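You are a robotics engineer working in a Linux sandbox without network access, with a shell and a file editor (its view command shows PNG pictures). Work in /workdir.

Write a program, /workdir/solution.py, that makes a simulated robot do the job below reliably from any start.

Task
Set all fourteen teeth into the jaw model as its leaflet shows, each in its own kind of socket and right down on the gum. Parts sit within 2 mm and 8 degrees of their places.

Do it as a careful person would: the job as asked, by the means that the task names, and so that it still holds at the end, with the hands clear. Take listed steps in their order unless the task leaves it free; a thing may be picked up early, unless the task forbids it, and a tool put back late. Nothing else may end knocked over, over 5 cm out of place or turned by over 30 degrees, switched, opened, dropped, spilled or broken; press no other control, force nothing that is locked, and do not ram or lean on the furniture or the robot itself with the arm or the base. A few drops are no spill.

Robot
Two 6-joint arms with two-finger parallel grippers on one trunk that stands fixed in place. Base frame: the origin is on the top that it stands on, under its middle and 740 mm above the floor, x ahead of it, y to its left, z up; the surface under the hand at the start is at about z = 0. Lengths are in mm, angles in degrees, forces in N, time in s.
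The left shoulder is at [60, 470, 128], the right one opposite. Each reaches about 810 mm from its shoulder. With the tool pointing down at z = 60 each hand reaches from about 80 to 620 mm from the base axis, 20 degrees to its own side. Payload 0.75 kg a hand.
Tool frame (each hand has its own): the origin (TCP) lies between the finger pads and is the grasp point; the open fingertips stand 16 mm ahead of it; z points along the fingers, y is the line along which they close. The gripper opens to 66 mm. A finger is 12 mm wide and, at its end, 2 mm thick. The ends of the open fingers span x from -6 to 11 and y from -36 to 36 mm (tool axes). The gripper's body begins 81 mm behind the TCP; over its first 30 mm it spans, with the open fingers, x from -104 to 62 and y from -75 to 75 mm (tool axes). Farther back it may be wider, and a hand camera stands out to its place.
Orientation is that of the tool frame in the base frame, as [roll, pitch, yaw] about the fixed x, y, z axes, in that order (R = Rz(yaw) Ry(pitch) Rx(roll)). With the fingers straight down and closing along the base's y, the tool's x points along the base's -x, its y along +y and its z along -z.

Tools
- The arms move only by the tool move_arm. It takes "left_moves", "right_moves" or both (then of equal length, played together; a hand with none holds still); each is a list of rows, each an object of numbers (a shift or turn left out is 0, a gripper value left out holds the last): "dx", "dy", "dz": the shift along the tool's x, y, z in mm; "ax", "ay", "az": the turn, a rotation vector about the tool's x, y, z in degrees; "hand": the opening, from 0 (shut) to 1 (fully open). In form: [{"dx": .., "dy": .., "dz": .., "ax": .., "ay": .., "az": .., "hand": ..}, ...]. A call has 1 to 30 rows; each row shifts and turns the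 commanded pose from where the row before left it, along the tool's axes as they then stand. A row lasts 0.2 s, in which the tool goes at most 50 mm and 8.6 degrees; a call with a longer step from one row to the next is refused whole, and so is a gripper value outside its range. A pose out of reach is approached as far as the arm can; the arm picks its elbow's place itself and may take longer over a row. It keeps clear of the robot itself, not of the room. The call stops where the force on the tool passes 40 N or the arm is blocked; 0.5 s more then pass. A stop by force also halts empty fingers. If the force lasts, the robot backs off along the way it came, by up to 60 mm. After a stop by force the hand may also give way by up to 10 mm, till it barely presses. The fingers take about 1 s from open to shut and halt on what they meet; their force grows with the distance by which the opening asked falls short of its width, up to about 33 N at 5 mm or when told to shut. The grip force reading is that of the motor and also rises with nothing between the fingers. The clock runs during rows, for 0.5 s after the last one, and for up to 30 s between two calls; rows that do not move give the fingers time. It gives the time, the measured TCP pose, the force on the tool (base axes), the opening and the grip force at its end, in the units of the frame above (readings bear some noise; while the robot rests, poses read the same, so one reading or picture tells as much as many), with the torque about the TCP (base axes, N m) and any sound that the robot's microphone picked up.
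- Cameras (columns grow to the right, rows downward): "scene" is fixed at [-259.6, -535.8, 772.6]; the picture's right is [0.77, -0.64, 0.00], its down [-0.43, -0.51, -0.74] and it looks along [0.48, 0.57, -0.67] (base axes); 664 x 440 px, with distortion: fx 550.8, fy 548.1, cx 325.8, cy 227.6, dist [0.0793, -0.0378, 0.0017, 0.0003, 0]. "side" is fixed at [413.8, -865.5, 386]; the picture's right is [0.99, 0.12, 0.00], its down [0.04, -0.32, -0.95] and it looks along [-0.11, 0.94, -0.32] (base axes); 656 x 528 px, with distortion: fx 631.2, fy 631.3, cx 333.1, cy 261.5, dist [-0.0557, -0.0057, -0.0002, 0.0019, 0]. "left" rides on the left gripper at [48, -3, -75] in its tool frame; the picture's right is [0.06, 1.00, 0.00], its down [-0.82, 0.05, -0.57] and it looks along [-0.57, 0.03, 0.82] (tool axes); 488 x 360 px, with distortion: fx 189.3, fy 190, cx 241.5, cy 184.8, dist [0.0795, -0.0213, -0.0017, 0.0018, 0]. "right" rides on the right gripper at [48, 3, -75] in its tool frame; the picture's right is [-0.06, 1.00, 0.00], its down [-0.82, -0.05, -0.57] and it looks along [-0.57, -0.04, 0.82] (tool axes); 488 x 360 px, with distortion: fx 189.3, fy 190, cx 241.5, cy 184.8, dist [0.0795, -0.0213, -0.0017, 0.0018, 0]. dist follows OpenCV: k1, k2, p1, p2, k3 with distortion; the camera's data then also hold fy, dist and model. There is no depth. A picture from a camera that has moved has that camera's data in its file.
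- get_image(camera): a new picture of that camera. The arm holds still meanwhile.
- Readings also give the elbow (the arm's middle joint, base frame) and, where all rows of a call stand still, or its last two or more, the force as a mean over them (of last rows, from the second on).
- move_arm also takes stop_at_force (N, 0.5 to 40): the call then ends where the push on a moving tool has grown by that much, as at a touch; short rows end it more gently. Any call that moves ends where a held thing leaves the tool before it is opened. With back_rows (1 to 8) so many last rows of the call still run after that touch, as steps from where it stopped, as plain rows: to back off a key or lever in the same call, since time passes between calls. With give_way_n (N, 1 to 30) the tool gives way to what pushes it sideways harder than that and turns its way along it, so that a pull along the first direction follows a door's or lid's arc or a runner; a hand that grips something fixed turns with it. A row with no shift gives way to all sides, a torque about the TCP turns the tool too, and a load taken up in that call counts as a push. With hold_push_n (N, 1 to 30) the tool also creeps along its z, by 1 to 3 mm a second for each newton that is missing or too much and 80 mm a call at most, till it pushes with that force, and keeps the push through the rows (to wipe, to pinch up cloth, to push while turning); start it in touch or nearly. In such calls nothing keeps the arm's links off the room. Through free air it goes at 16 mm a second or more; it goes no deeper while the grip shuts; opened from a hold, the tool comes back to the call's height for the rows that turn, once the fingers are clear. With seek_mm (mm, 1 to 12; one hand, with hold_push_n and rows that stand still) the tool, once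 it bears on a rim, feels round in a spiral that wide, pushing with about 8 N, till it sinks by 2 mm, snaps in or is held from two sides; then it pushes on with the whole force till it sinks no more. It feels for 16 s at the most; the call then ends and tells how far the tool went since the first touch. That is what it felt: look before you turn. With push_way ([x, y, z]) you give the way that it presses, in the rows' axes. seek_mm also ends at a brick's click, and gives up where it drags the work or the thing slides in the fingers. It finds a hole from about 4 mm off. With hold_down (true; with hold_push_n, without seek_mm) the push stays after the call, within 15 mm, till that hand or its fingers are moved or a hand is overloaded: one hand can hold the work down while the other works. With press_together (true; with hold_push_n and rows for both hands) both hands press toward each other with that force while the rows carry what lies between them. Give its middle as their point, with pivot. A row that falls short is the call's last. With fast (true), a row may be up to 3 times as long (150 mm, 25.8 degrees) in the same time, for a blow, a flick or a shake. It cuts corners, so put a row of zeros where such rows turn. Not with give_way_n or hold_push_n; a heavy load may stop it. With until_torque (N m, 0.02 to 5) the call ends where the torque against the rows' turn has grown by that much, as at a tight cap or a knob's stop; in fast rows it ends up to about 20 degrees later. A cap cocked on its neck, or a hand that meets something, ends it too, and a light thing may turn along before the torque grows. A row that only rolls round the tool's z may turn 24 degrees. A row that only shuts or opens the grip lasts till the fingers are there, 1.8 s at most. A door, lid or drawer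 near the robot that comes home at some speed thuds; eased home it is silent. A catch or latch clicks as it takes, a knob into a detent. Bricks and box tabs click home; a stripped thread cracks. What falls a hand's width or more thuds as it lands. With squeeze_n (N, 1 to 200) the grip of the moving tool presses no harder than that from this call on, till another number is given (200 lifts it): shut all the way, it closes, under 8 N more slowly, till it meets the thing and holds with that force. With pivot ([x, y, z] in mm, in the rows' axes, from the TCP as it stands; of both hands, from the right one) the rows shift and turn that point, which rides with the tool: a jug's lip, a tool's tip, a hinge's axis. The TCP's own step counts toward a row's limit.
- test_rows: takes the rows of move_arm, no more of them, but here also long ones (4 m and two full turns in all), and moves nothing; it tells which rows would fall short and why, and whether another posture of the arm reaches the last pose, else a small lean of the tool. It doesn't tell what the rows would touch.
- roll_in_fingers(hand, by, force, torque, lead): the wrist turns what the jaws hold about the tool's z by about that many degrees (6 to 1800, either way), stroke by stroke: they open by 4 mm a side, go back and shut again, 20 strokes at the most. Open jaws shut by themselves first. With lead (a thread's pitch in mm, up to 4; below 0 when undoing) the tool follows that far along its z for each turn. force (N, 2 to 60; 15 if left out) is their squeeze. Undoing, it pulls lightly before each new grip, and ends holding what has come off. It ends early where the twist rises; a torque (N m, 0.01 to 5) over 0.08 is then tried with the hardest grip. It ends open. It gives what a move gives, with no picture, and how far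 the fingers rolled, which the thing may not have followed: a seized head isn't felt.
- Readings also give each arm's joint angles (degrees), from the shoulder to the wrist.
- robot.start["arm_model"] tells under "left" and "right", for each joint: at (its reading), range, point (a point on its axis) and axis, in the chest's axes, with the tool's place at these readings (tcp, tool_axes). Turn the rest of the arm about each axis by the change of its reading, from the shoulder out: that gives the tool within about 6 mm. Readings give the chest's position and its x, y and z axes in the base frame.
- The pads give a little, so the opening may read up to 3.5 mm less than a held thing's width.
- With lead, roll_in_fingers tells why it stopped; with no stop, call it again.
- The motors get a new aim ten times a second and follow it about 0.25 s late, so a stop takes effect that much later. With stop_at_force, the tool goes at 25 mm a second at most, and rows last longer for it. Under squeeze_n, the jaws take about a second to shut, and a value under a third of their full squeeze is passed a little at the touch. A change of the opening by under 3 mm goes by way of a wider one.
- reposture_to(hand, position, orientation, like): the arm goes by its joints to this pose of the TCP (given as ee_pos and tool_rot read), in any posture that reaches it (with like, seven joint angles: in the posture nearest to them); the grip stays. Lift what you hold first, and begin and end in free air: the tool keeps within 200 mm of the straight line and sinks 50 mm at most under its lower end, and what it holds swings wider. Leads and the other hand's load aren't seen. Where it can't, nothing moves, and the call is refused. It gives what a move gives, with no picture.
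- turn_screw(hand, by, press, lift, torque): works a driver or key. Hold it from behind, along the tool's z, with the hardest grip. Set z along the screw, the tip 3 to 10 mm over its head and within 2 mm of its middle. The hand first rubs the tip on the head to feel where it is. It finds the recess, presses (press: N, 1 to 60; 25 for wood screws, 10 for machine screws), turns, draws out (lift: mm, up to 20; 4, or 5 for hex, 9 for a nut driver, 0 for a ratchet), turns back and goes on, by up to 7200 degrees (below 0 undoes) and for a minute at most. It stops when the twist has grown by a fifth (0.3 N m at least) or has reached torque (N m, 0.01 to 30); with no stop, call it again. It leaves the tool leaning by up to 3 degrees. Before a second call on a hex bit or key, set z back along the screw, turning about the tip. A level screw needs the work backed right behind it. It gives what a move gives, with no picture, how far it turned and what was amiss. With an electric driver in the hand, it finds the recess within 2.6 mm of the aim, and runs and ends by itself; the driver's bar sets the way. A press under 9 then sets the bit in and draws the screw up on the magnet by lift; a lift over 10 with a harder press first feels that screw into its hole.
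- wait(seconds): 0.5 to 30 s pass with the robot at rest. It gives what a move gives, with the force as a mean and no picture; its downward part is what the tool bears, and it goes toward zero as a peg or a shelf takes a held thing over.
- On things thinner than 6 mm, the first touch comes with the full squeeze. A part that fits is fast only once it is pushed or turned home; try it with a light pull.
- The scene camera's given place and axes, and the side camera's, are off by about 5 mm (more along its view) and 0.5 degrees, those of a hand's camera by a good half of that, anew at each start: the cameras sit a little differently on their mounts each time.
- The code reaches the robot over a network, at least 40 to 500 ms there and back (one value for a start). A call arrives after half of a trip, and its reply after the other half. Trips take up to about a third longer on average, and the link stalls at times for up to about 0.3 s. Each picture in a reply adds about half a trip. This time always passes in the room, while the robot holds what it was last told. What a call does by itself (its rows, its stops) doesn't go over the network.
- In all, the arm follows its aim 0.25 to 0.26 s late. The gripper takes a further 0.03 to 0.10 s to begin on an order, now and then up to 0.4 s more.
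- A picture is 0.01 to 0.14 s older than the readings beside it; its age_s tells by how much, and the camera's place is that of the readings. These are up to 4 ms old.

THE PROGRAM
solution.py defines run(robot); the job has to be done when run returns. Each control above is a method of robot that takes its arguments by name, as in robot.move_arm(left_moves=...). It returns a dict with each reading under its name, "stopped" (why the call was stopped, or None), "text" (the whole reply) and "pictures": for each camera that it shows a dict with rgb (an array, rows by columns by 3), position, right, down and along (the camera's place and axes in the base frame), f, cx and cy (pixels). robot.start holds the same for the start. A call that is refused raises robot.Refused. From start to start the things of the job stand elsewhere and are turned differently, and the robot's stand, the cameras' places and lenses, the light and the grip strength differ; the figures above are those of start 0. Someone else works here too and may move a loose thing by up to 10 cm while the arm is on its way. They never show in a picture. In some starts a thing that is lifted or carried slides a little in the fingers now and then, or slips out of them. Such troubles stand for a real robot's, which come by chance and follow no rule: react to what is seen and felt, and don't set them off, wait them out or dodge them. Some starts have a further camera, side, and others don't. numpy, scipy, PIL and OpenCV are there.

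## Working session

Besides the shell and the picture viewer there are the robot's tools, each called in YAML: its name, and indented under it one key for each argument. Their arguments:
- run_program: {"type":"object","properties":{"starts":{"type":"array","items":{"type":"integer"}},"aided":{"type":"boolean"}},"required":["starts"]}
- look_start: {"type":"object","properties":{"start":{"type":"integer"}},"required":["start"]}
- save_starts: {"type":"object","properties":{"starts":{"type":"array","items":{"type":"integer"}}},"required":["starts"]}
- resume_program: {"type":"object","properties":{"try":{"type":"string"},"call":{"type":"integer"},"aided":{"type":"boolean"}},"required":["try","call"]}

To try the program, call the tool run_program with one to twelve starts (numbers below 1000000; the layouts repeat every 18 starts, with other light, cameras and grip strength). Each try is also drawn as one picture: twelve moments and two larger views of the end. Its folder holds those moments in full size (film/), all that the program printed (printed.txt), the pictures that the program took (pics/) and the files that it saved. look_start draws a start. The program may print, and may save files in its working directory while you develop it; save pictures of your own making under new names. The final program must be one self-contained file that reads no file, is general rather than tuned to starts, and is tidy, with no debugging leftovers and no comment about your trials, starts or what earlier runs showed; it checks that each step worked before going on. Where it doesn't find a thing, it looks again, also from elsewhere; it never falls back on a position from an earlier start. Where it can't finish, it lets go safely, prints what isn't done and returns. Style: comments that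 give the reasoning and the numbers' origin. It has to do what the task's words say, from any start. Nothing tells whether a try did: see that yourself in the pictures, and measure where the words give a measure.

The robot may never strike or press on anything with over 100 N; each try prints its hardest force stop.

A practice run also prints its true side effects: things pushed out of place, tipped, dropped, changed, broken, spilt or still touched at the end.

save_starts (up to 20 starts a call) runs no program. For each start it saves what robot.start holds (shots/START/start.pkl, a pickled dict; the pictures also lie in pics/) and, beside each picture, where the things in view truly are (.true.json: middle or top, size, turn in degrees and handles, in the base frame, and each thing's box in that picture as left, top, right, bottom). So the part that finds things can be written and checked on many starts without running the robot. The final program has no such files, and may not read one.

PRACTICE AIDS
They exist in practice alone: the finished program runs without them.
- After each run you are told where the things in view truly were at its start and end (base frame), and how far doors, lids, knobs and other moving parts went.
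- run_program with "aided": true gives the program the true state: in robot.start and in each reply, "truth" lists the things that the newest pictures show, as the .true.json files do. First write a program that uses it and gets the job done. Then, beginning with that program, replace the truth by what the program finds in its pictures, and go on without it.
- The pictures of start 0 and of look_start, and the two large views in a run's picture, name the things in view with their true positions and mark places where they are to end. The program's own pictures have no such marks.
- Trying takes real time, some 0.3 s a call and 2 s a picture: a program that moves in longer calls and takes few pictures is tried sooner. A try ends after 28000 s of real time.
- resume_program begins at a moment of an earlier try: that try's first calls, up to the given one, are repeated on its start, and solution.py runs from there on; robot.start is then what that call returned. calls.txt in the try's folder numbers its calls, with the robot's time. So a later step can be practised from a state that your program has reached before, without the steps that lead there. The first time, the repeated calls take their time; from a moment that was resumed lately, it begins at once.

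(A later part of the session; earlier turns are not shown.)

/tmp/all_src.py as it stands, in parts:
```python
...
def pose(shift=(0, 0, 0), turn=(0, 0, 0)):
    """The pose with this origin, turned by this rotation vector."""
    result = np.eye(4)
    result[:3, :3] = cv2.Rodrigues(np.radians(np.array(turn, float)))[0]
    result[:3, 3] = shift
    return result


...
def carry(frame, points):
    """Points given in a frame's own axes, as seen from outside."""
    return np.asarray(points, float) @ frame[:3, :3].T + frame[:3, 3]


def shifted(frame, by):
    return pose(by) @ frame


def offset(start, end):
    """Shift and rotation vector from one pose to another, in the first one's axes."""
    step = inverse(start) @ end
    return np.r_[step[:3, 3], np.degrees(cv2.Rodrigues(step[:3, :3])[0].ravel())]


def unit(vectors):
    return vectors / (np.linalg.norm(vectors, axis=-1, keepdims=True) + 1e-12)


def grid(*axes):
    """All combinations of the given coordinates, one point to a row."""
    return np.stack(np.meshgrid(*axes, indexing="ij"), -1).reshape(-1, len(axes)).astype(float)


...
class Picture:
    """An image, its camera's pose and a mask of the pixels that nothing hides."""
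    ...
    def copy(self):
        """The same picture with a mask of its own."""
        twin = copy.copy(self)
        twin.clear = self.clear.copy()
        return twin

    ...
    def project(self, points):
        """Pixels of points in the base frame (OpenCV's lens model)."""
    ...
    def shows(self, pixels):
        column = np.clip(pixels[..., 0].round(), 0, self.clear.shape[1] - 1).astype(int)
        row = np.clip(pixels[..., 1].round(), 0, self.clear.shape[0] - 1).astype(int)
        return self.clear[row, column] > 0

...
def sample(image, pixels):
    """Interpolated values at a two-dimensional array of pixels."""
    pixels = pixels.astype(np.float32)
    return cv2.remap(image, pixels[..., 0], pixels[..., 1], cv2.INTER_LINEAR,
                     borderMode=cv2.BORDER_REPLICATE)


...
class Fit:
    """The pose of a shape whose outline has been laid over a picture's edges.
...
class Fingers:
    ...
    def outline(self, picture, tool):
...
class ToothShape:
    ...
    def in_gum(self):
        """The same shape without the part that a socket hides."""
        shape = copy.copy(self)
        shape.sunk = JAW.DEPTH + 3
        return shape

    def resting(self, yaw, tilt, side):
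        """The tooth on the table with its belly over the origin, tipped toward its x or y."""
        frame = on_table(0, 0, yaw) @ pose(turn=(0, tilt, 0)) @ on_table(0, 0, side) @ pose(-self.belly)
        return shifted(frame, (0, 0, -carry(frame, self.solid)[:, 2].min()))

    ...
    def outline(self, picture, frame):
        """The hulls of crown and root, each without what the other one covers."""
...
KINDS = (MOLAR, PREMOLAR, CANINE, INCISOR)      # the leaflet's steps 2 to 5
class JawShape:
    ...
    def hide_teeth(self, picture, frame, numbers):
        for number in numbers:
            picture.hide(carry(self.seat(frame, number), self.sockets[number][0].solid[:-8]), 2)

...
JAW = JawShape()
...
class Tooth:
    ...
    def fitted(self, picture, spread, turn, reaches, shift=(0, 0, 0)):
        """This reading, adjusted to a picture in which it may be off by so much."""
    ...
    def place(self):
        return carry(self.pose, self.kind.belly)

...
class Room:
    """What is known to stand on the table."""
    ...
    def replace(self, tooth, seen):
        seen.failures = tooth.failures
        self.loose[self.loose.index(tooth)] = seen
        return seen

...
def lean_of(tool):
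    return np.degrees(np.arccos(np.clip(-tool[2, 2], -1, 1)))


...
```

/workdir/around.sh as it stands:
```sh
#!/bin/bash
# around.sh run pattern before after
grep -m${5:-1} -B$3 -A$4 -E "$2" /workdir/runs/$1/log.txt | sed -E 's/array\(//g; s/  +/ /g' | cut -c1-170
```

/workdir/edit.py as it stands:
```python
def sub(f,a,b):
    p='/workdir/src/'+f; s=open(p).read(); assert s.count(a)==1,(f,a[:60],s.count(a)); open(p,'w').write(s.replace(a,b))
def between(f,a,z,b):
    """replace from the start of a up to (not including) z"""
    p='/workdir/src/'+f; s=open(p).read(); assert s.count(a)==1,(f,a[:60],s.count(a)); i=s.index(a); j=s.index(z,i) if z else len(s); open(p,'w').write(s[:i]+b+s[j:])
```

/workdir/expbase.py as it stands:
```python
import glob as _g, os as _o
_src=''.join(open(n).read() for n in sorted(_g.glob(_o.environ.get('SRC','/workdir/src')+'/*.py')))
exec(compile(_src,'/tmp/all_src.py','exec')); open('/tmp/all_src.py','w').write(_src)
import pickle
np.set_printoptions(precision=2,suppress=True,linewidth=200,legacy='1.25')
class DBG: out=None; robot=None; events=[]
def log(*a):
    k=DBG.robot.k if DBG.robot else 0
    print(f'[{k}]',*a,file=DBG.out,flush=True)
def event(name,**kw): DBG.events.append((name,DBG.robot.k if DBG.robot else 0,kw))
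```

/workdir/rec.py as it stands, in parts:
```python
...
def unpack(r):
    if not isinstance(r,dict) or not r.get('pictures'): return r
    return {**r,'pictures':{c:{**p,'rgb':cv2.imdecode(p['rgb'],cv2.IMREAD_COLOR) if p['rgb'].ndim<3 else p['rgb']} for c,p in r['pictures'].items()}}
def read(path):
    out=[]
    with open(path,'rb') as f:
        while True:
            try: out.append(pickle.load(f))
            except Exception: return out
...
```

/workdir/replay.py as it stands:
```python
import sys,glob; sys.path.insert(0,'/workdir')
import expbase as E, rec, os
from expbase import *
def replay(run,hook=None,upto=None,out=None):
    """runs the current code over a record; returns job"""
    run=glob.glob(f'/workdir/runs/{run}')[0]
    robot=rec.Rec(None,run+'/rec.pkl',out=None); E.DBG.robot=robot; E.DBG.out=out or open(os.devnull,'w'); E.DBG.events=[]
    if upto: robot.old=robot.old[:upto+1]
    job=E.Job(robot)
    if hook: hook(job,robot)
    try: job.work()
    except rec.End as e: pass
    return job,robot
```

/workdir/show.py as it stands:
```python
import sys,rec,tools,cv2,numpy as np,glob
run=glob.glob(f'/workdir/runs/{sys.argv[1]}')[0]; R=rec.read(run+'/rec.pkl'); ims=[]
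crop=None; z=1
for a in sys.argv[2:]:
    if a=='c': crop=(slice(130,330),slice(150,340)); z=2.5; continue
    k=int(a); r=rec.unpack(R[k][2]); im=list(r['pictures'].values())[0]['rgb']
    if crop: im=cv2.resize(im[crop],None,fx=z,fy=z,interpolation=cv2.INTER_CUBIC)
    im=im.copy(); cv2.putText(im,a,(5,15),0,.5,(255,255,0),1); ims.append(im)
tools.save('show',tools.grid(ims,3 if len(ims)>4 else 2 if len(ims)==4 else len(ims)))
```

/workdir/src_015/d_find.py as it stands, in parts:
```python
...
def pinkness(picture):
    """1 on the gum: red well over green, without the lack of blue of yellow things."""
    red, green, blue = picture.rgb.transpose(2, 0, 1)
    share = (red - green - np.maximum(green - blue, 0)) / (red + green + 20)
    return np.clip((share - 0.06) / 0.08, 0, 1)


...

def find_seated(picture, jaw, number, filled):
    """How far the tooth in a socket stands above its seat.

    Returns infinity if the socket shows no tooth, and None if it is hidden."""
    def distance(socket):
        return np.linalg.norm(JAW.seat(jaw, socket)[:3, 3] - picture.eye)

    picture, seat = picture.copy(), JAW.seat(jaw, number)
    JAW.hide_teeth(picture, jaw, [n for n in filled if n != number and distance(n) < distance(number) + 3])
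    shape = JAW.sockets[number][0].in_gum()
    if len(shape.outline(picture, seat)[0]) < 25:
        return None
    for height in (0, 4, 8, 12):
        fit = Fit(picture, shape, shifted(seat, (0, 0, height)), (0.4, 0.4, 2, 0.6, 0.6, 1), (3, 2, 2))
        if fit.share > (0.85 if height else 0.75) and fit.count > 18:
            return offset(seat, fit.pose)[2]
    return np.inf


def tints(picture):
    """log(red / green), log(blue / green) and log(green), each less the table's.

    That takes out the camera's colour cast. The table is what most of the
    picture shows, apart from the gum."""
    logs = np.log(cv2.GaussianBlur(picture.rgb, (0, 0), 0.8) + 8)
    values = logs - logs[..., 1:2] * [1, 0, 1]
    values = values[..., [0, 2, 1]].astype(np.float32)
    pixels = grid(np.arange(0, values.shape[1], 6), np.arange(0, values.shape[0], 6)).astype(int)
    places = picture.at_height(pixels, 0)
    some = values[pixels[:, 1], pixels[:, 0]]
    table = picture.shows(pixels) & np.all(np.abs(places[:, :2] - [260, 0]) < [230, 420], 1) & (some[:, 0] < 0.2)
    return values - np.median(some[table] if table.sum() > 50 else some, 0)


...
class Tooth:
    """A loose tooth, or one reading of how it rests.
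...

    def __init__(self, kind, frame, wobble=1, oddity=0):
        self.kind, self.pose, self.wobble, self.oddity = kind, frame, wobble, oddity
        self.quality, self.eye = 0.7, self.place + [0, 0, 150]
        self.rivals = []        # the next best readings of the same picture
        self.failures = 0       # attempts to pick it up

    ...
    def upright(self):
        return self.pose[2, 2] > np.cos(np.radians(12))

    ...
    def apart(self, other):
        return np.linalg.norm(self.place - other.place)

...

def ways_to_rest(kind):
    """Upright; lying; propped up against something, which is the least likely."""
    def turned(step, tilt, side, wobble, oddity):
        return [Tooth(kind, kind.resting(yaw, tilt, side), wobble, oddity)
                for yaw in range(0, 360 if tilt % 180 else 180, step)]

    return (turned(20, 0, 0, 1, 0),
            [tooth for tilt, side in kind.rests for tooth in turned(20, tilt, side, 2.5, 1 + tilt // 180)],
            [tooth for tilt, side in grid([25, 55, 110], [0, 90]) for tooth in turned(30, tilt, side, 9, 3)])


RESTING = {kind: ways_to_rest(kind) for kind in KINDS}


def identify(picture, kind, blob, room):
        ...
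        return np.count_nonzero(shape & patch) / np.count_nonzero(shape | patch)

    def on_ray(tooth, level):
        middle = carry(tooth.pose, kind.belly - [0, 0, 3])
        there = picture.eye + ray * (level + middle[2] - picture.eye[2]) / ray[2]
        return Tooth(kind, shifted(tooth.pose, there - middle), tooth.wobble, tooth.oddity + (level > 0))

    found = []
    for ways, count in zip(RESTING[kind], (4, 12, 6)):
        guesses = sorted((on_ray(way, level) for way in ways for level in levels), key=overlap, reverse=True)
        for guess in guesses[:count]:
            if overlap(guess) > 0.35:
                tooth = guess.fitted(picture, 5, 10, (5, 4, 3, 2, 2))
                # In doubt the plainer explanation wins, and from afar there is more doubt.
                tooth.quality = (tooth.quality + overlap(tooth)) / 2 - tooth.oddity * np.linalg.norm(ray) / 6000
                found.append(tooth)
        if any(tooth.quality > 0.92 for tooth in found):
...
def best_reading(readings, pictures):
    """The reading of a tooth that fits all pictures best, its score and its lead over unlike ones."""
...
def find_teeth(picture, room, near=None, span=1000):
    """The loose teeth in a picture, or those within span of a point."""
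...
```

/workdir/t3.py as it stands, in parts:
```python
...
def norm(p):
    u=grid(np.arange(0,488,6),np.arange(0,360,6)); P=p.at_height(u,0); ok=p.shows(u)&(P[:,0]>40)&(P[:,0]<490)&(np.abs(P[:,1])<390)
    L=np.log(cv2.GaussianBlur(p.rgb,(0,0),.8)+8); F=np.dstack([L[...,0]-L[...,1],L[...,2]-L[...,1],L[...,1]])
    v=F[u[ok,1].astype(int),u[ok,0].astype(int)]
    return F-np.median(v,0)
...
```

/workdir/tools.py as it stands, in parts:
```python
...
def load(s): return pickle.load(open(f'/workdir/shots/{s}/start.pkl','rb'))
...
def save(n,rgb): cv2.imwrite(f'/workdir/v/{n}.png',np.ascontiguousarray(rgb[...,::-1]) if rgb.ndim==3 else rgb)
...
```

View /workdir/v/show.png

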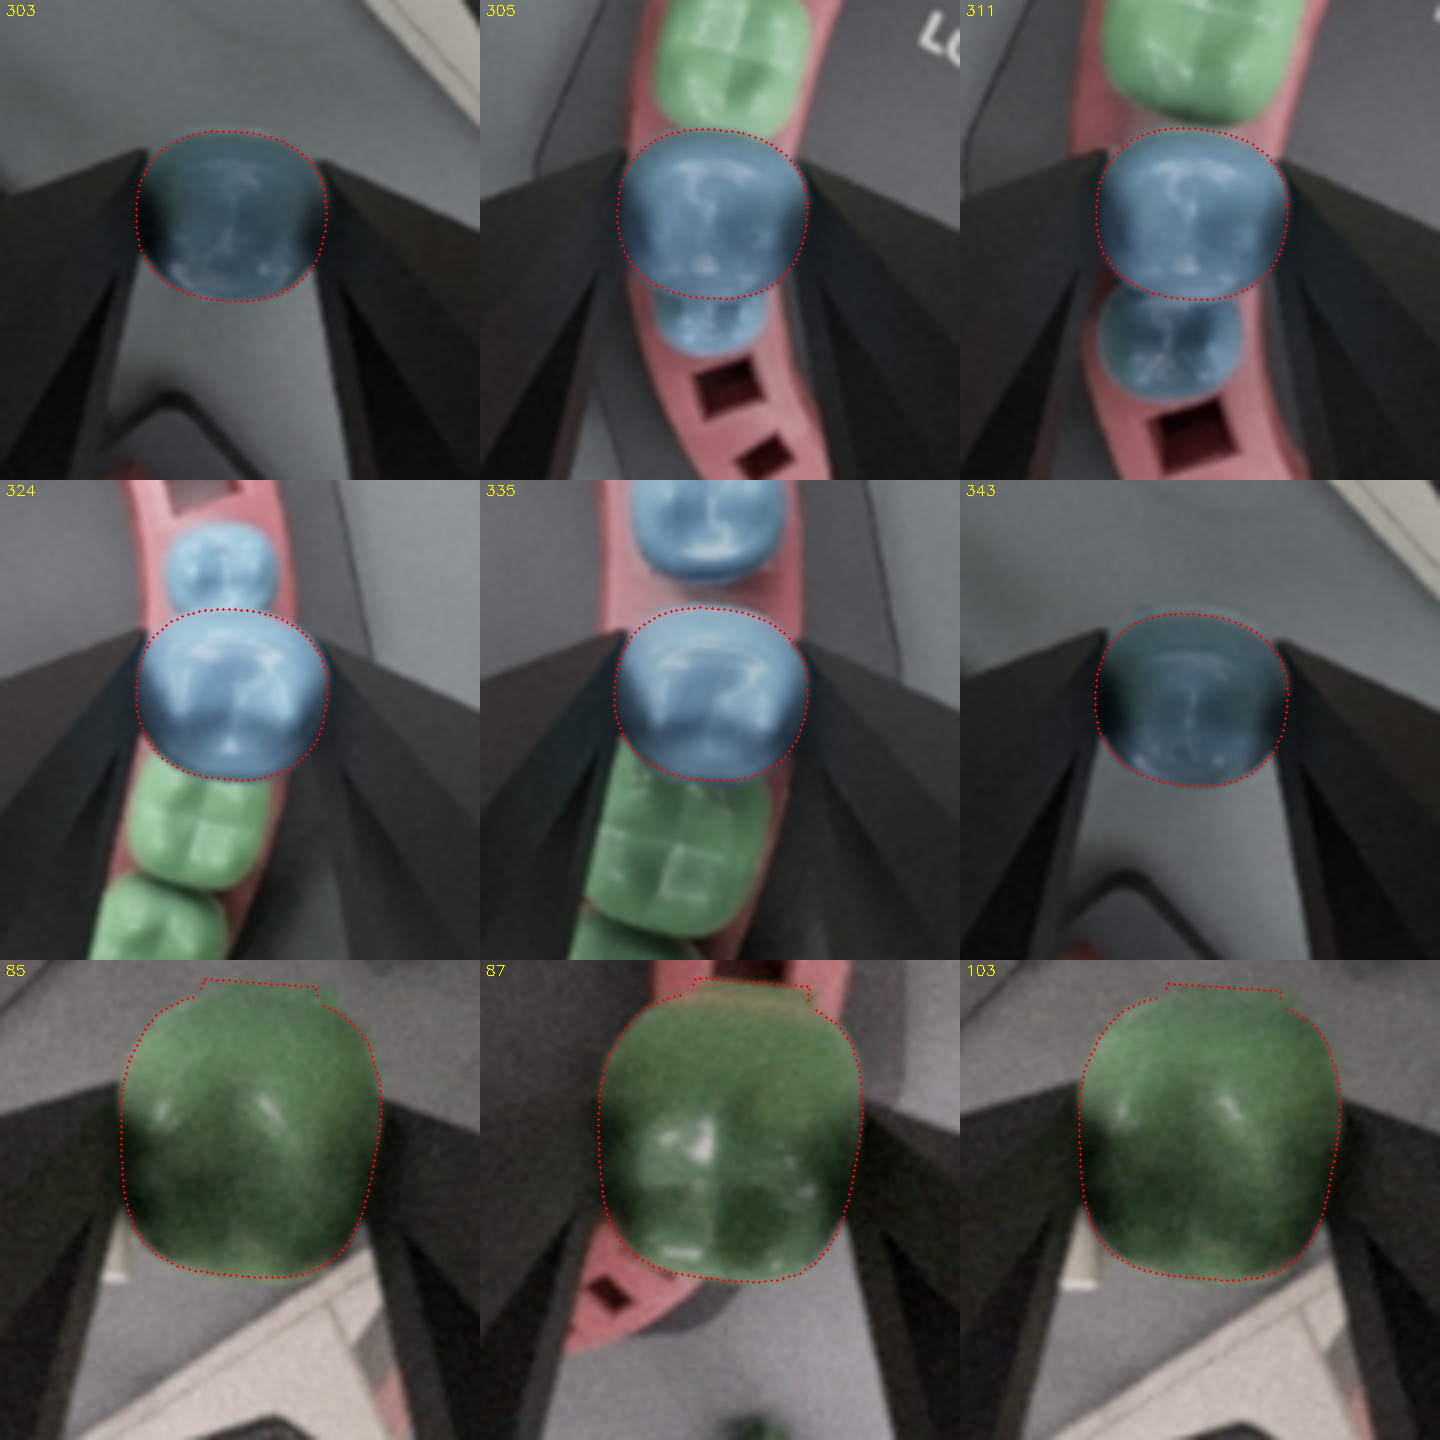

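```bash
cd /workdir; ./around.sh 015_start10 "molar is not where" 14 16; echo; ./around.sh 015_start1 "incisor at" 16 14; cat > t17.py <<'EOF'
# list jumps of things in truth, between consecutive pictures
import rec,glob,sys,numpy as np
for f in sorted(glob.glob('runs/01[345]*/rec.pkl')):
    R=rec.read(f); last={}; out=[]
    for k,(n,kw,r) in enumerate(R):
        if isinstance(r,dict) and r.get('truth'):
            for t in r['truth']:
                if 'tooth' in t['name'] and 'rack' not in t['name']: continue
                key=t['name']+(str(t['centre'][1]>0) if 'rack' in t['name'] else '')
                if key in last and np.linalg.norm(np.array(t['centre'])-last[key])>3: out.append((k,t['name'],last[key],t['centre']))
                last[key]=t['centre']
    print(f[5:17],out[:6])
print(sorted(last)); print([t for t in R[5][2].get('truth',R[0][2]['truth'])][:2])
EOF
python t17.py | cut -c1-400
```

```text
[162] confirm 10 -2.9467106154196685
[162] == molar [461.82 42.64 24.56] t 292.9
[166] examine left [461.82 42.64 24.56] ([463.31, 39.73, 24.63]), 0.95, 'tilt', 0) others 2
[166] plan 0 5.0 left lean 15
[171] hover 0.98 [-2.96 2.02 2.82] [-0.14 0.07 1.23]
[173] grip [-0.08 0.02 1.98] 27.4 29.4
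[175] inhand 0.8 [-1.21 -0.07 -1.13 0.16 1.22 1.06] alt 0.86 [ 1.55 0.17 -0.29 0.41 -3.68 0.84]
[175] deliver 1 1.3 None [110. 60. 0.]
[177] inhand 0.86 [-0.62 -0.06 -1.17 -0.01 0.57 -0.77]
[179] put down [-0.44 0.11 -1. -0.06 -0.05 0.06] [-0.2 -0.5 5.8]
[181] == molar [110.47 59.87 25. ] t 333.5
[184] examine left [110.47 59.87 25. ] ([112.56, 56.9 , 22.59]), 0.93, 'tilt', 0) others 2
[184] plan 0 0.9 right lean 0
[190] hover 0.35 [-4.39 6.56 -0.09] [-0.04 -0.01 2.06]
[190] PRINT Trying again: the molar is not where it was seen.
[191] == molar [112.56 56.9 22.59] t 354.0
[194] examine left [112.56 56.9 22.59] None others 2
[196] examine left [112.56 56.9 22.59] None others 2
[196] best [112.81 57.27 22.59] tilt 0 0.15 0.15
[196] PRINT Trying again: the molar at [113. 57. 23.] is gone.
[200] search molar [167.68 9.06 21.38] 0.98
[200] search canine [119.75 -24.1 22.65] 0.84
[200] search incisor [159.78 107.96 23.97] 0.96
[200] search molar [167.7 9.84 21.53] 0.98
[200] search canine [119.47 -23.52 22.09] 0.88
[200] search incisor [159.77 108.33 23.89] 0.96
[200] == molar [166.7 9.75 23.43] t 370.1
[202] examine left [166.7 9.75 23.43] ([164.42, 10.54, 23.8 ]), 0.95, 'tilt', 1) others 2
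[202] plan 0 0.1 right lean 1
[208] hover 0.96 [3.94 0.06 2.04] [-0.63 -0.4 0.94]
[210] grip [ 0.31 0.63 -1.51] 26.9 29.4

[354] confirm 4 -3.5265789229926447
[354] == incisor [176.46 261.83 5.58] t 757.6
[358] examine left [176.46 261.83 5.58] ([176.95, 261.71, 5.77]), 0.92, 'tilt', 85) others 1
[360] examine left [176.46 261.83 5.58] ([176.76, 262.49, 5.69]), 0.88, 'tilt', 85) others 1
[360] best [177.47 261.97 4.74] tilt 86 0.91 0.21
[360] plan 1 9.7 left lean 41
[367] hover 0.81 [-0.32 -3.79 -1.1 ] [-2.24 1.6 0.7 ]
[369] grip [ 0.99 -1.29 0.49] 15.6 17.0
[371] inhand 0.79 [-3.67 0.25 2.35 0.17 3.65 0.24] alt 0.85 [ 1.52 0.57 1.72 0.14 0.75 -3.21]
[371] deliver 1 5.2 None [140. 60. 0.]
[373] inhand 0.75 [ 1.89 0.22 -0.88 1.03 1.26 -0.96] alt 0.8 [ 3.18 0.15 0.68 0.11 -3.08 -0.28]
[375] put down [ 2.2 1.59 1.11 -0.45 -0.51 0.63] [-0.3 1. 7.6]
[377] == incisor [140.56 57.4 26.11] t 815.5
[380] examine left [140.56 57.4 26.11] None others 2
[382] examine left [140.56 57.4 26.11] None others 1
[382] best [142.51 59.64 25.58] tilt 1 0.22 0.22
[382] PRINT Trying again: the incisor at [141. 57. 26.] is gone.
[386] search incisor [118.98 -18.44 24.93] 0.93
[386] search incisor [157.25 87.91 7.44] 0.8
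[386] search incisor [118.79 -17.15 25.22] 0.96
[386] search incisor [156.71 88.83 7.33] 0.78
[386] == incisor [ 470.77 -172.45 24.67] t 828.5
[390] examine right [ 470.77 -172.45 24.67] ([ 472.29, -169.97, 24.48]), 0.97, 'tilt', 0) others 1
[390] plan 0 0.1 right lean 0
[394] hover 0.96 [-1.93 -0.79 2.03] [-0.35 -0.63 -0.52]
[396] grip [-0.91 0.3 -0.38] 15.6 17.0
[398] inhand 0.9 [ 0.55 0.08 -1.38 0.01 -0.01 0.25]
[398] deliver 0 0.0 0 [ 8.84 -65.02 37. ]
[400] inhand 0.84 [ 0.03 -0.11 -0.31 -0.23 0.46 0.28]
[400] jaw 0.94 144 [ 0.28 0.33 0.08 -0.19 0.34 -0.12] [0.13 0.08 0.35]
[402] inhand 0.79 [ 0.18 -0.05 -1.08 0.28 0.72 -0.02] alt 0.79 [ 0.36 -0.07 -1.66 0.25 0.92 -0.35]
013_start4/r []
013_start5/r []
014_start0/r []
014_start1/r []
014_start10/ []
014_start3/r []
014_start7/r []
014_start9/r []
015_start1/r []
015_start10/ []
015_start2/r []
015_start7/r []
['cooling fan', 'driver module', 'jaw leaflet', 'jaw model base', 'lamp bar', 'lens holder', 'tooth rackFalse', 'tooth rackTrue']
[{'name': 'jaw model base', 'centre': [303.0, 110.0, 19.0], 'size': [208.0, 180.0, 37.0], 'yaw': -90.0, 'tilt': 0, 'foot_top_z': [0.0, 37.0]}, {'name': 'incisor tooth', 'centre': [478.0, 27.0, 23.0], 'size': [16.0, 17.0, 45.0], 'yaw': -78.0, 'tilt': 0, 'foot_top_z': [0.0, 45.0]}]
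```

```bash
cd /workdir; cat > t18.py <<'EOF'
# first in-hand measure: predicted tilt by prior / near / far against truth
import rec,glob,sys
from expbase import *
rows=[]
for f in sorted(glob.glob('runs/01[45]*/events.pkl')):
    R=rec.read(f.replace('events','rec'))
    for n,k,e in pickle.load(open(f,'rb')):
        if n!='inhand' or not R[k][2].get('truth'): continue
        kind=[q for q in KINDS if q.name==e['kind']][0]; c=carry(e['tool']@e['held'],(0,0,22))
        T=[t for t in R[k][2]['truth'] if t['name'].startswith(kind.name)]
        if not T: continue
        t=min(T,key=lambda t:np.linalg.norm(t['centre']-c))
        if np.linalg.norm(t['centre']-c)>15: continue
        data=list(rec.unpack(R[k][2])['pictures'].values())[0]
        rows.append(dict(run=f[5:16],k=k,e=e,t=t,data=data))
pickle.dump(rows,open('inhand.pkl','wb')); print(len(rows))
tl=lambda P:180-lean_of(P)
for r in rows:
    e=r['e']
    if e['clean']:
        a,b=tl(e['tool']@e['gripped']),tl(e['tool']@e['held'])
        if max(abs(a-r['t']['tilt']),abs(b-r['t']['tilt']))>3: print(r['run'],r['k'],e['kind'],'true',r['t']['tilt'],'prior',round(a),'taken',round(b),'lean',round(lean_of(e['tool'])))
print(sum(r['e']['clean'] for r in rows))
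EOF
python t18.py; ./around.sh 015_start1 "== incisor \[15" 0 50 | grep -v -E "jaw|rehearse"
```

```text
461
014_start1/ 169 premolar true 0 prior 0 taken 5 lean 15
014_start1/ 325 incisor true 85 prior 86 taken 93 lean 41
014_start10 154 molar true 70 prior 78 taken 74 lean 32
014_start10 272 premolar true 0 prior 3 taken 4 lean 18
014_start10 412 incisor true 84 prior 67 taken 71 lean 38
014_start10 416 incisor true 85 prior 72 taken 54 lean 39
014_start10 441 incisor true 85 prior 54 taken 63 lean 39
014_start3/ 97 molar true 72 prior 88 taken 73 lean 6
014_start3/ 117 molar true 71 prior 71 taken 74 lean 26
014_start3/ 180 molar true 1 prior 1 taken 6 lean 30
014_start3/ 264 premolar true 0 prior 2 taken 4 lean 29
014_start3/ 329 canine true 1 prior 1 taken 7 lean 29
014_start7/ 70 molar true 8 prior 1 taken 7 lean 1
015_start1/ 371 incisor true 85 prior 87 taken 91 lean 42
015_start10 175 molar true 0 prior 0 taken 4 lean 15
015_start10 303 premolar true 1 prior 3 taken 9 lean 17
015_start10 322 premolar true 1 prior 9 taken 9 lean 17
015_start10 343 premolar true 5 prior 9 taken 9 lean 17
015_start10 362 premolar true 81 prior 76 taken 72 lean 2
015_start10 383 premolar true 80 prior 88 taken 85 lean 13
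015_start7/ 85 molar true 9 prior 1 taken 2 lean 1
015_start7/ 103 molar true 8 prior 2 taken 4 lean 2
156
[431] == incisor [157.4 88.38 8.67] t 917.9
[434] examine left [157.4 88.38 8.67] ([156.83, 87.98, 6.29]), 0.87, 'tilt', 86) others 1
[436] examine left [157.4 88.38 8.67] ([156.66, 89.9 , 6.35]), 0.83, 'tilt', 86) others 1
[436] best [156.78 87.7 5.89] tilt 86 0.86 0.26
[436] plan 1 11.8 left lean 41
[440] hover 0.94 [-0.57 0.23 0.93] [ 0.59 -0.77 0.6 ]
[442] grip [ 2.21 -0.6 -0.33] 15.6 17.0
[444] inhand 0.83 [ 0.12 -0.67 -0.57 -1.01 0.49 1.98] alt 0.85 [ 0.29 -0.71 -1.41 -1. 0.96 1.8 ]
[444] deliver 1 7.0 None [125. 60. 0.]
[446] inhand 0.87 [ 0.25 -0.09 -0.07 0.13 -0.16 0.98]
[448] put down [ 0.96 2. 0.83 -0.39 -0.31 0.96] [0.7 1.9 9. ]
[450] == incisor [126.47 58.2 25.83] t 964.1
[453] examine left [126.47 58.2 25.83] ([129.62, 55.73, 24.42]), 0.9, 'tilt', 1) others 2
[453] plan 0 1.4 left lean 1
[457] hover 0.99 [-1.86 3.96 2.62] [-0.17 -0.24 0.32]
[459] grip [ 0.57 -0.49 -0.3 ] 15.6 17.0
[461] inhand 0.79 [ 0.06 0.43 -0.19 0.49 -0.11 0.3 ] alt 0.79 [ 0.07 0.43 -0.25 0.47 -0.04 0.25]
[461] deliver 0 1.7 3 [-25.46 -58.81 37. ]
[463] inhand 0.76 [-0.1 0.08 0.23 0.17 0.22 0.15] alt 0.76 [-0.11 0.09 0.28 0.18 0.18 0.19]
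[465] inhand 0.69 [0.01 0.09 0.26 0.17 0.19 0.83] alt 0.69 [ 0.6 0.12 0.47 0.16 -1.07 0.62]
[468] push [ 0.98 -0.16 -6.43 0.39 -0.13 -0.04] [0. 0.5 3.9]
[469] home [ 0.64 -0.15 -17.1 0.29 -0.03 -0.12] [-1.5 0.1 11. ]
[472] confirm 3 -0.5662522584213896
[472] == incisor [119.89 -12.65 25.24] t 1009.4
[476] examine right [119.89 -12.65 25.24] ([119.38, -13.27, 24.81]), 0.93, 'tilt', 1) others 1
[476] plan 0 6.6 right lean 15
[480] hover 0.95 [ 0.67 -1.57 0.82] [-0.75 0.55 -0.24]
[482] grip [1.07 0.64 1.04] 15.6 17.0
[484] inhand 0.82 [ 0.15 0.39 -1.43 0.87 -0.53 0.07] alt 0.82 [ 0.66 0.38 -1.4 0.87 -1.48 0.34]
[484] deliver 0 2.9 2 [ 25.46 -58.81 37. ]
[486] inhand 0.81 [ 0.54 0.04 0.48 0.34 -0.57 0.5 ] alt 0.81 [ 0.67 0.04 0.3 0.32 -0.92 0.48]
[488] inhand 0.68 [ 0.5 0.45 0.52 1.12 -0.49 1.13] alt 0.73 [-1.44 0.54 2.1 1.23 5.31 0.54]
[491] push [-1.33 0.27 -6.24 -0.21 -0.04 -0.13] [-0.4 -0.4 2.7]
[492] home [ -1.41 -0. -19.69 -0.42 -0.32 -0.11] [-3.3 -9.5 2.8]
[495] confirm 2 -1.9069716612533334
[498] inspect right {0: [inf], 1: [], 2: [-1.5], 3: [], 4: [-1.6], 5: [], 6: [], 7: [], 8: [], 9: [-0.0], 10: [-4.4], 11: [-0.3], 12: [-4.8], 13: []}
[500] inspect right {0: [inf], 1: [], 2: [-1.5], 3: [], 4: [-1.6], 5: [], 6: [], 7: [], 8: [0.5], 9: [-0.0], 10: [-4.4], 11: [-0.3], 12: [-4.8], 13: []}
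[502] inspect right {0: [inf], 1: [], 2: [-1.5], 3: [], 4: [-1.6], 5: [-0.3], 6: [-0.2], 7: [-0.4], 8: [0.5], 9: [-0.0], 10: [-4.4], 11: [-0.3], 12: [-4.8], 13: [-0.1]}
[506] inspect left {0: [inf], 1: [], 2: [-1.5], 3: [], 4: [-1.6], 5: [-0.3], 6: [-0.2], 7: [-0.4], 8: [0.5], 9: [-0.0], 10: [-4.4], 11: [-0.3], 12: [-4.8], 13: [-0.1]}
```

```bash
cd /workdir; tail -4 runs/015_start1/log.txt | cut -c1-230; grep -h inspect runs/015_start2/log.txt | cut -c1-230; grep -h "inspect" runs/015_start7/log.txt | tail -3| cut -c1-230; grep -h confirm runs/015*/log.txt | awk '{printf "%s:%.1f ", $3, $4}'; python show.py 015_start1 498 500 502 506
```

```text
[506]  inspect left {0: [inf], 1: [], 2: [-1.5], 3: [], 4: [-1.6], 5: [-0.3], 6: [-0.2], 7: [-0.4], 8: [0.5], 9: [-0.0], 10: [-4.4], 11: [-0.3], 12: [-4.8], 13: [-0.1]}
[508]  jaw 0.99 80 [ 1.88 -0.44  1.72 -0.17 -0.19 -0.22] [0.17 0.32 0.43]
[508]  inspect left {0: [inf, 0.2], 1: [0.0], 2: [-1.5], 3: [-0.0], 4: [-1.6], 5: [-0.3], 6: [-0.2], 7: [-0.4], 8: [0.5], 9: [-0.0], 10: [-4.4], 11: [-0.3], 12: [-4.8], 13: [-0.1]}
[509] PRINT All fourteen teeth are set.
[428]  inspect right {0: [], 1: [], 2: [], 3: [], 4: [], 5: [0.4], 6: [0.5], 7: [], 8: [0.3], 9: [], 10: [-0.9], 11: [0.0], 12: [-0.3], 13: [0.0]}
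[430]  inspect right {0: [], 1: [], 2: [0.3], 3: [], 4: [-0.1], 5: [0.4], 6: [0.5], 7: [-0.3], 8: [0.3], 9: [-0.3], 10: [-0.9], 11: [0.0], 12: [-0.3], 13: [0.0]}
[432]  inspect right {0: [], 1: [], 2: [0.3], 3: [], 4: [-0.1], 5: [0.4], 6: [0.5], 7: [-0.3], 8: [0.3], 9: [-0.3], 10: [-0.9], 11: [0.0], 12: [-0.3], 13: [0.0]}
[436]  inspect left {0: [], 1: [], 2: [0.3], 3: [], 4: [-0.1], 5: [0.4], 6: [0.5], 7: [-0.3], 8: [0.3], 9: [-0.3], 10: [-0.9], 11: [0.0], 12: [-0.3], 13: [0.0]}
[438]  inspect left {0: [], 1: [-0.3], 2: [0.3], 3: [], 4: [-0.1], 5: [0.4], 6: [0.5], 7: [-0.3], 8: [0.3], 9: [-0.3], 10: [-0.9], 11: [0.0], 12: [-0.3], 13: [0.0]}
[440]  inspect left {0: [0.6], 1: [-0.3], 2: [0.3], 3: [0.3], 4: [-0.1], 5: [0.4], 6: [0.5], 7: [-0.3], 8: [0.3], 9: [-0.3], 10: [-0.9], 11: [0.0], 12: [-0.3], 13: [0.0]}
[452]  inspect left {0: [], 1: [], 2: [inf], 3: [0.5], 4: [-0.8], 5: [-0.1], 6: [-1.1], 7: [-0.0], 8: [-1.1], 9: [0.3], 10: [], 11: [-0.4], 12: [], 13: [-0.5]}
[455]  inspect right {0: [], 1: [], 2: [inf], 3: [0.5], 4: [-0.8], 5: [-0.1], 6: [-1.1], 7: [-0.0], 8: [-1.1], 9: [0.3], 10: [-0.5], 11: [-0.4], 12: [-0.5], 13: [-0.5]}
[457]  inspect right {0: [0.5], 1: [0.1], 2: [inf, 0.6], 3: [0.5], 4: [-0.8], 5: [-0.1], 6: [-1.1], 7: [-0.0], 8: [-1.1], 9: [0.3], 10: [-0.5], 11: [-0.4], 12: [-0.5], 13: [-0.5]}
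10:-2.9 11:-3.1 13:-3.3 12:-2.3 6:-0.9 8:-1.2 7:-0.9 9:-1.1 5:-0.4 4:-3.5 0:0.3 1:0.3 3:-0.6 2:-1.9 11:-2.9 13:-4.3 10:-2.9 12:-2.4 6:-1.5 7:-0.4 8:-0.9 9:-0.5 4:0.1 5:-2.6 0:-0.1 3:-1.6 1:-0.4 2:-0.1 11:-2.5 13:-2.1 12:-3.0 10:-2.8 7:-1.6 9:-1.8 6:-1.3 8:-0.7 4:0.1 5:-0.0 0:0.2 1:-0.0 2:0.1 3:0.6 10:-3.2 11:-4.0 12:-3.2 13:-1.6 8:-1.3 7:-1.9 9:-1.4 4:-0.5 0:-0.6 3:0.5 1:0.1 2:-0.3 
```

View /workdir/v/show.png

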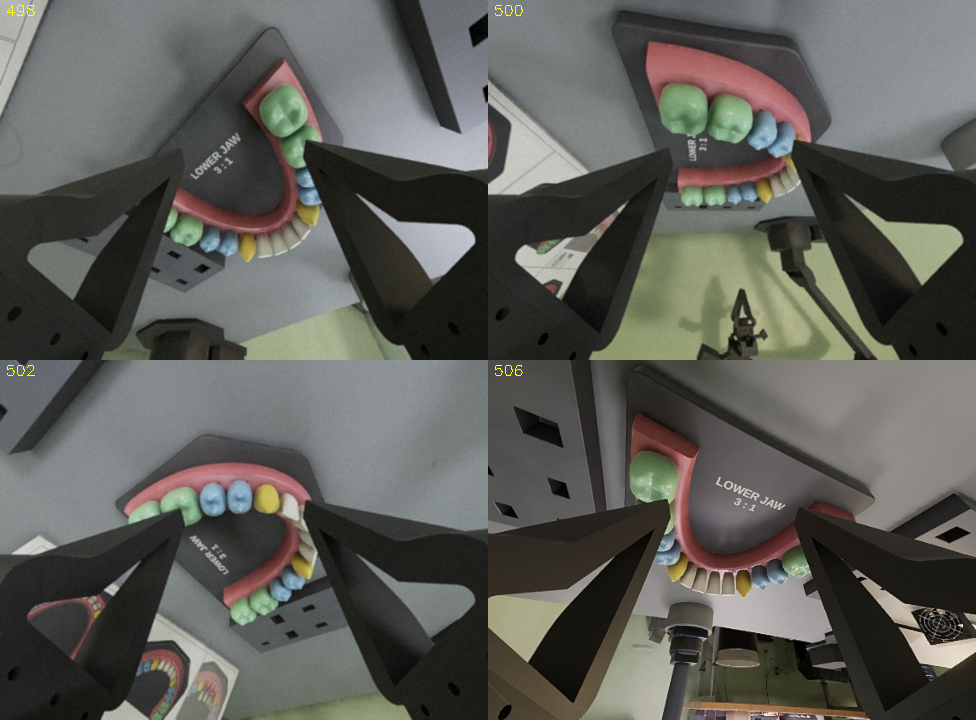

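```bash
cd /workdir; cat > mkset.py <<'EOF'
import os,sys; os.environ['SRC']='/workdir/src_015'
from replay import *
import copy
EX=[];SJ=[]
def pk(p): d=dict(p.__dict__); d['rgb']=d['rgb'].astype(np.uint8); return d
def tk(t): return (t.kind.name,t.pose,t.wobble,t.oddity)
for run in ('015_start1','015_start2','015_start7','015_start10'):
    def hook(job,robot):
        ex,la,sj=job.examine,job.look_at,job.sight_jaw; cur=[]
        def look_at(*a,**k):
            p=la(*a,**k)
            if p: cur.append(pk(p.copy()))
            return p
        def examine(tooth):
            cur.clear(); r=job.room; room=dict(jaw=r.jaw,leaflet=r.leaflet,racks=r.racks,filled=set(r.filled))
            try: return ex(tooth)
            finally: EX.append((run,robot.k,tk(tooth),list(cur),room,robot.truth))
        def sight_jaw(p,spot,guess=None):
            d=pk(p.copy()); j=sj(p,spot,guess)
            if not job.load: SJ.append((run,robot.k,d,j,set(job.room.filled)))
            return j
        job.look_at,job.examine,job.sight_jaw=look_at,examine,sight_jaw
    job,robot=replay(run,hook); print(run,robot.k,len(EX),len(SJ),flush=True)
pickle.dump((EX,SJ),open('set015.pkl','wb'))
EOF
python mkset.py
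cat > /tmp/e.py <<'EOF'
from edit import sub,between
between('d_find.py','def find_seated(','def tints(','''def find_seated(picture, jaw, number, filled):
    """How far the tooth in a socket stands above its seat.

    Returns infinity if the socket is seen to be empty, NaN if something else
    than an upright tooth seems to be there, and None if it is hidden."""
    def distance(socket):
        return np.linalg.norm(JAW.seat(jaw, socket)[:3, 3] - picture.eye)

    picture, seat = picture.copy(), JAW.seat(jaw, number)
    JAW.hide_teeth(picture, jaw, [n for n in filled if n != number and distance(n) < distance(number) + 3])
    mouth = picture.project(carry(seat, grid([-2, 0, 2], [-4, 0, 4], [JAW.DEPTH + 1])))
    if picture.shows(mouth).all() and sample(pinkness(picture), mouth[None]).mean() > 0.9:
        return np.inf
    shape = JAW.sockets[number][0].in_gum()
    if len(shape.outline(picture, seat)[0]) < 25:
        return None
    for height in (0, 4, 8, 12, 16):
        fit = Fit(picture, shape, shifted(seat, (0, 0, height)), (0.4, 0.4, 2, 0.6, 0.6, 1), (3, 2, 2))
        if fit.share > (0.85 if height else 0.75) and fit.count > 18:
            return offset(seat, fit.pose)[2]
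    return np.nan


''')
between('d_find.py','def ways_to_rest(','RESTING =','''def ways_to_rest(kind):
    """Upright; lying; leaning on something or propped up, which leaves the tilt open."""
    def turned(step, tilt, side, wobble, oddity):
        return [Tooth(kind, kind.resting(yaw, tilt, side), wobble, oddity)
                for yaw in range(0, 360 if tilt % 180 else 180, step)]

    return (turned(20, 0, 0, 0.5, 0),
            [tooth for tilt, side in kind.rests for tooth in turned(20, tilt, side, 1, 1 + tilt // 180)],
            turned(20, 0, 0, 7, 2),
            [tooth for tilt, side in grid([25, 55, 80, 110], [0, 90]) for tooth in turned(30, tilt, side, 9, 3)])


''')
sub('d_find.py','(4, 12, 6)','(4, 12, 2, 7)')
sub('d_find.py','wobble=1, oddity=0','wobble=0.5, oddity=0')
sub('d_find.py','''        return self.pose[2, 2] > np.cos(np.radians(12))''','''        return self.pose[2, 2] > np.cos(np.radians(3))''')
EOF
PYTHONPATH=/workdir python /tmp/e.py
cat > t19.py <<'EOF'
from expbase import *
import collections
EX,SJ=pickle.load(open('set015.pkl','rb'))
def P(d): p=Picture.__new__(Picture); p.__dict__.update(d); p.rgb=p.rgb.astype(np.float32); p.clear=p.clear.copy(); return p
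K={k.name:k for k in KINDS}; quick=[]
for run,k,(name,ps,w,o),pics,rd,truth in EX:
    room=Room(rd['jaw']); room.__dict__.update(rd); tooth=Tooth(K[name],ps,min(w,1) if o<3 else w,o); pics=[P(d) for d in pics]; readings=[tooth]; out=[]
    T=[t for t in truth if t['name'].startswith(name)]; t=min(T,key=lambda t:np.linalg.norm(t['centre']-tooth.place))
    for p in pics:
        f=[x for x in find_teeth(p,room,tooth.place,60) if x.kind is tooth.kind and x.apart(tooth)<30]
        if f: s=min(f,key=tooth.apart); readings+=[s]+s.rivals; out.append((round(180-lean_of(s.pose)),s.oddity,round(float(s.quality),2)))
    if len(pics)>1: b,sc,ld=best_reading(readings,pics); out.append(('best',round(180-lean_of(b.pose)),b.oddity,round(float(sc),2),round(float(ld),2)))
    if len(out)==1 and out[0][1]==0 and out[0][2]>.88 and t['tilt']==0: quick.append(out[0][2])
    else: print(run,k,name,'true',t['tilt'],out)
print(len(quick),np.percentile(quick,[0,50,100]))
D=collections.defaultdict(list)
for run,k,d,j,filled in SJ:
    p=P(d)
    for n in range(14):
        h=find_seated(p,j,n,filled); slant=unit(p.eye-JAW.seat(j,n)[:3,3]-[0,0,30])[2]<np.cos(np.radians(35))
        if h is not None: D[n in filled,JAW.sockets[n][0].name,bool(slant)].append(h)
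for key,v in sorted(D.items()):
    v=np.array(v); f=v[np.isfinite(v)]; print(key,len(v),'inf',np.isinf(v).sum(),'nan',np.isnan(v).sum(),'finite',len(f),np.percentile(f,[0,10,50,90,100]) if len(f) else '')
EOF
python t19.py
```

```text
Trying again: the molar is not where it was seen.
Trying again: the molar at [453. 165.  24.] is gone.
Trying again: the incisor at [141.  57.  26.] is gone.
All fourteen teeth are set.
015_start1 509 21 19
All fourteen teeth are set.
015_start2 441 37 39
Trying again: the molar does not go into its socket.
Trying again: the left arm stopped: stopped in row 4 (left hand): the held thing left the tool; the commanded pose is now the measured one.
Trying again: the left arm stopped: stopped in row 1 (left hand): the force on the tool passed its limit at 40 N (the readings are from after the stop); the commanded pose is now the measured one.
All fourteen teeth are set.
015_start7 458 52 60
Trying again: the molar is not where it was seen.
Trying again: the molar at [113.  57.  23.] is gone.
Trying again: the premolar does not go into its socket.
Trying again: the premolar does not go into its socket.
All fourteen teeth are set.
015_start10 606 75 77
015_start1 130 molar true 0 [(0, 0, 0.96), ('best', 0, 0, 0.98, 0.39)]
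015_start1 171 molar true 0 [('best', 1, 0, 0.13, 0.13)]
015_start1 360 incisor true 85 [(85, 1, 0.92), (85, 1, 0.87), ('best', 85, 1, 0.91, 0.16)]
015_start1 382 incisor true 85 [('best', 1, 0, 0.22, 0.22)]
015_start1 436 incisor true 85 [(85, 1, 0.87), (85, 1, 0.83), ('best', 86, 1, 0.85, 0.26)]
015_start2 300 incisor true 91 [(91, 1, 0.9), (91, 1, 0.87), ('best', 91, 1, 0.89, 0.13)]
015_start2 319 incisor true 91 [(90, 1, 0.92), (91, 1, 0.83), ('best', 90, 0, 0.91, 0.33)]
015_start2 362 incisor true 0 [(0, 0, 0.72), (0, 0, 0.83), ('best', 0, 0, 0.77, 0.12)]
015_start2 406 incisor true 0 [(0, 0, 0.88)]
015_start7 77 molar true 9 [(0, 0, 0.79), (0, 0, 0.87), ('best', 1, 0, 0.81, 0.11)]
015_start7 242 premolar true 0 [(0, 0, 0.88), (0, 0, 0.94), ('best', 1, 0, 0.89, 0.07)]
015_start7 359 incisor true 0 [(0, 0, 0.84), (0, 0, 0.9), ('best', 0, 0, 0.9, 0.14)]
015_start7 384 incisor true 0 [(0, 0, 0.82), (0, 0, 0.92), ('best', 0, 0, 0.84, 0.16)]
015_start10 124 molar true 71 [(72, 1, 0.83), (79, 1, 0.8), (71, 1, 0.86), ('best', 71, 1, 0.81, 0.09)]
015_start10 196 molar true 0 [('best', 0, 0, 0.15, 0.15)]
015_start10 354 premolar true 79 [(79, 1, 0.87), (80, 1, 0.9), ('best', 79, 1, 0.87, 0.25)]
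015_start10 373 premolar true 80 [(80, 1, 0.85), (80, 1, 0.8), ('best', 90, 0, 0.84, 0.16)]
015_start10 395 premolar true 86 [(81, 1, 0.83), (80, 1, 0.87), ('best', 90, 0, 0.83, 0.06)]
015_start10 509 incisor true 0 [(0, 0, 0.86), (0, 0, 0.96), ('best', 0, 0, 0.9, 0.38)]
015_start10 532 incisor true 0 [(0, 0, 0.88), (0, 0, 0.85), ('best', 0, 0, 0.83, 0.31)]
015_start10 558 incisor true 85 [(84, 1, 0.83), (84, 1, 0.91), ('best', 84, 1, 0.87, 0.16)]
54 [0.89 0.94 0.98]
(False, 'canine', False) 18 inf 5 nan 13 finite 0 
(False, 'canine', True) 11 inf 11 nan 0 finite 0 
(False, 'incisor', False) 52 inf 26 nan 26 finite 0 
(False, 'incisor', True) 38 inf 34 nan 4 finite 0 
(False, 'molar', False) 8 inf 8 nan 0 finite 0 
(False, 'molar', True) 12 inf 11 nan 1 finite 0 
(False, 'premolar', False) 27 inf 13 nan 14 finite 0 
(False, 'premolar', True) 18 inf 12 nan 6 finite 0 
(True, 'canine', False) 30 inf 0 nan 0 finite 30 [-3.53 -1.38  0.16  1.09  1.23]
(True, 'canine', True) 20 inf 0 nan 0 finite 20 [-1.58 -0.74 -0.05  0.66  1.24]
(True, 'incisor', False) 39 inf 0 nan 0 finite 39 [-1.91 -1.2  -0.16  0.51  0.79]
(True, 'incisor', True) 20 inf 0 nan 2 finite 18 [-1.5  -0.16  0.22  0.54  0.57]
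(True, 'molar', False) 58 inf 0 nan 0 finite 58 [-5.53 -4.34 -2.94 -0.65  1.91]
(True, 'molar', True) 90 inf 0 nan 3 finite 87 [-3.05 -1.34 -0.29  0.45  2.35]
(True, 'premolar', False) 70 inf 0 nan 1 finite 69 [-4.14 -2.4  -0.73  0.42  0.86]
(True, 'premolar', True) 27 inf 0 nan 0 finite 27 [-1.14 -0.8  -0.01  0.56  0.95]
```

```bash
cd /workdir; cat > t20.py <<'EOF'
exec(open('t19.py').read().split("for run,k,(name")[0])
import tools; ims=[]
for run,k,(name,ps,w,o),pics,rd,truth in EX:
    if (run,k)!=('015_start7',77): continue
    room=Room(rd['jaw']); room.__dict__.update(rd); tooth=Tooth(K[name],ps); pics=[P(d) for d in pics]
    for p in pics:
        s=min(find_teeth(p,room,tooth.place,60),key=tooth.apart)
        print([(round(180-lean_of(x.pose)),x.oddity,round(float(x.quality),2),round(float(x.fitted(p,2.5,4,(5,4,3,2,2)).quality),2)) for x in [s]+s.rivals])
        l=Tooth(s.kind,s.pose,7,2).fitted(p,5,10,(5,4,3,2,2)); print('lean',180-lean_of(l.pose),l.quality,l.pose[:3,2])
        c=p.project(s.place[None])[0].astype(int)-40; z=6; im=cv2.resize(p.rgb.astype(np.uint8)[c[1]:c[1]+80,c[0]:c[0]+80],None,fx=z,fy=z,interpolation=cv2.INTER_CUBIC)
        for h,col in ((s.pose,(255,0,0)),(l.pose,(255,255,0))):
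            for q in p.project(carry(h,s.kind.outline(p,h)[0])): cv2.circle(im,tuple(((q-c+.5)*z).astype(int)),1,col,-1)
        ims.append(im)
tools.save('show',tools.grid(ims,2))
EOF
python t20.py
```

```text
[(0, 0, 0.79, 0.75), (0, 0, 0.79, 0.68), (14, 3, 0.78, 0.86), (0, 0, 0.76, 0.63), (16, 3, 0.76, 0.86), (0, 0, 0.76, 0.62), (18, 2, 0.75, 0.69), (72, 1, 0.72, 0.65)]
lean 4.809859565163919 0.8143917616482673 [0.07 0.04 1.  ]
[(0, 0, 0.87, 0.84), (0, 0, 0.82, 0.72), (0, 0, 0.82, 0.72), (5, 2, 0.8, 0.86), (11, 3, 0.78, 0.87), (41, 3, 0.78, 0.87), (9, 2, 0.78, 0.77), (30, 3, 0.76, 0.85)]
lean 7.731527804164472 0.8559532146947981 [-0.1  -0.09  0.99]
```

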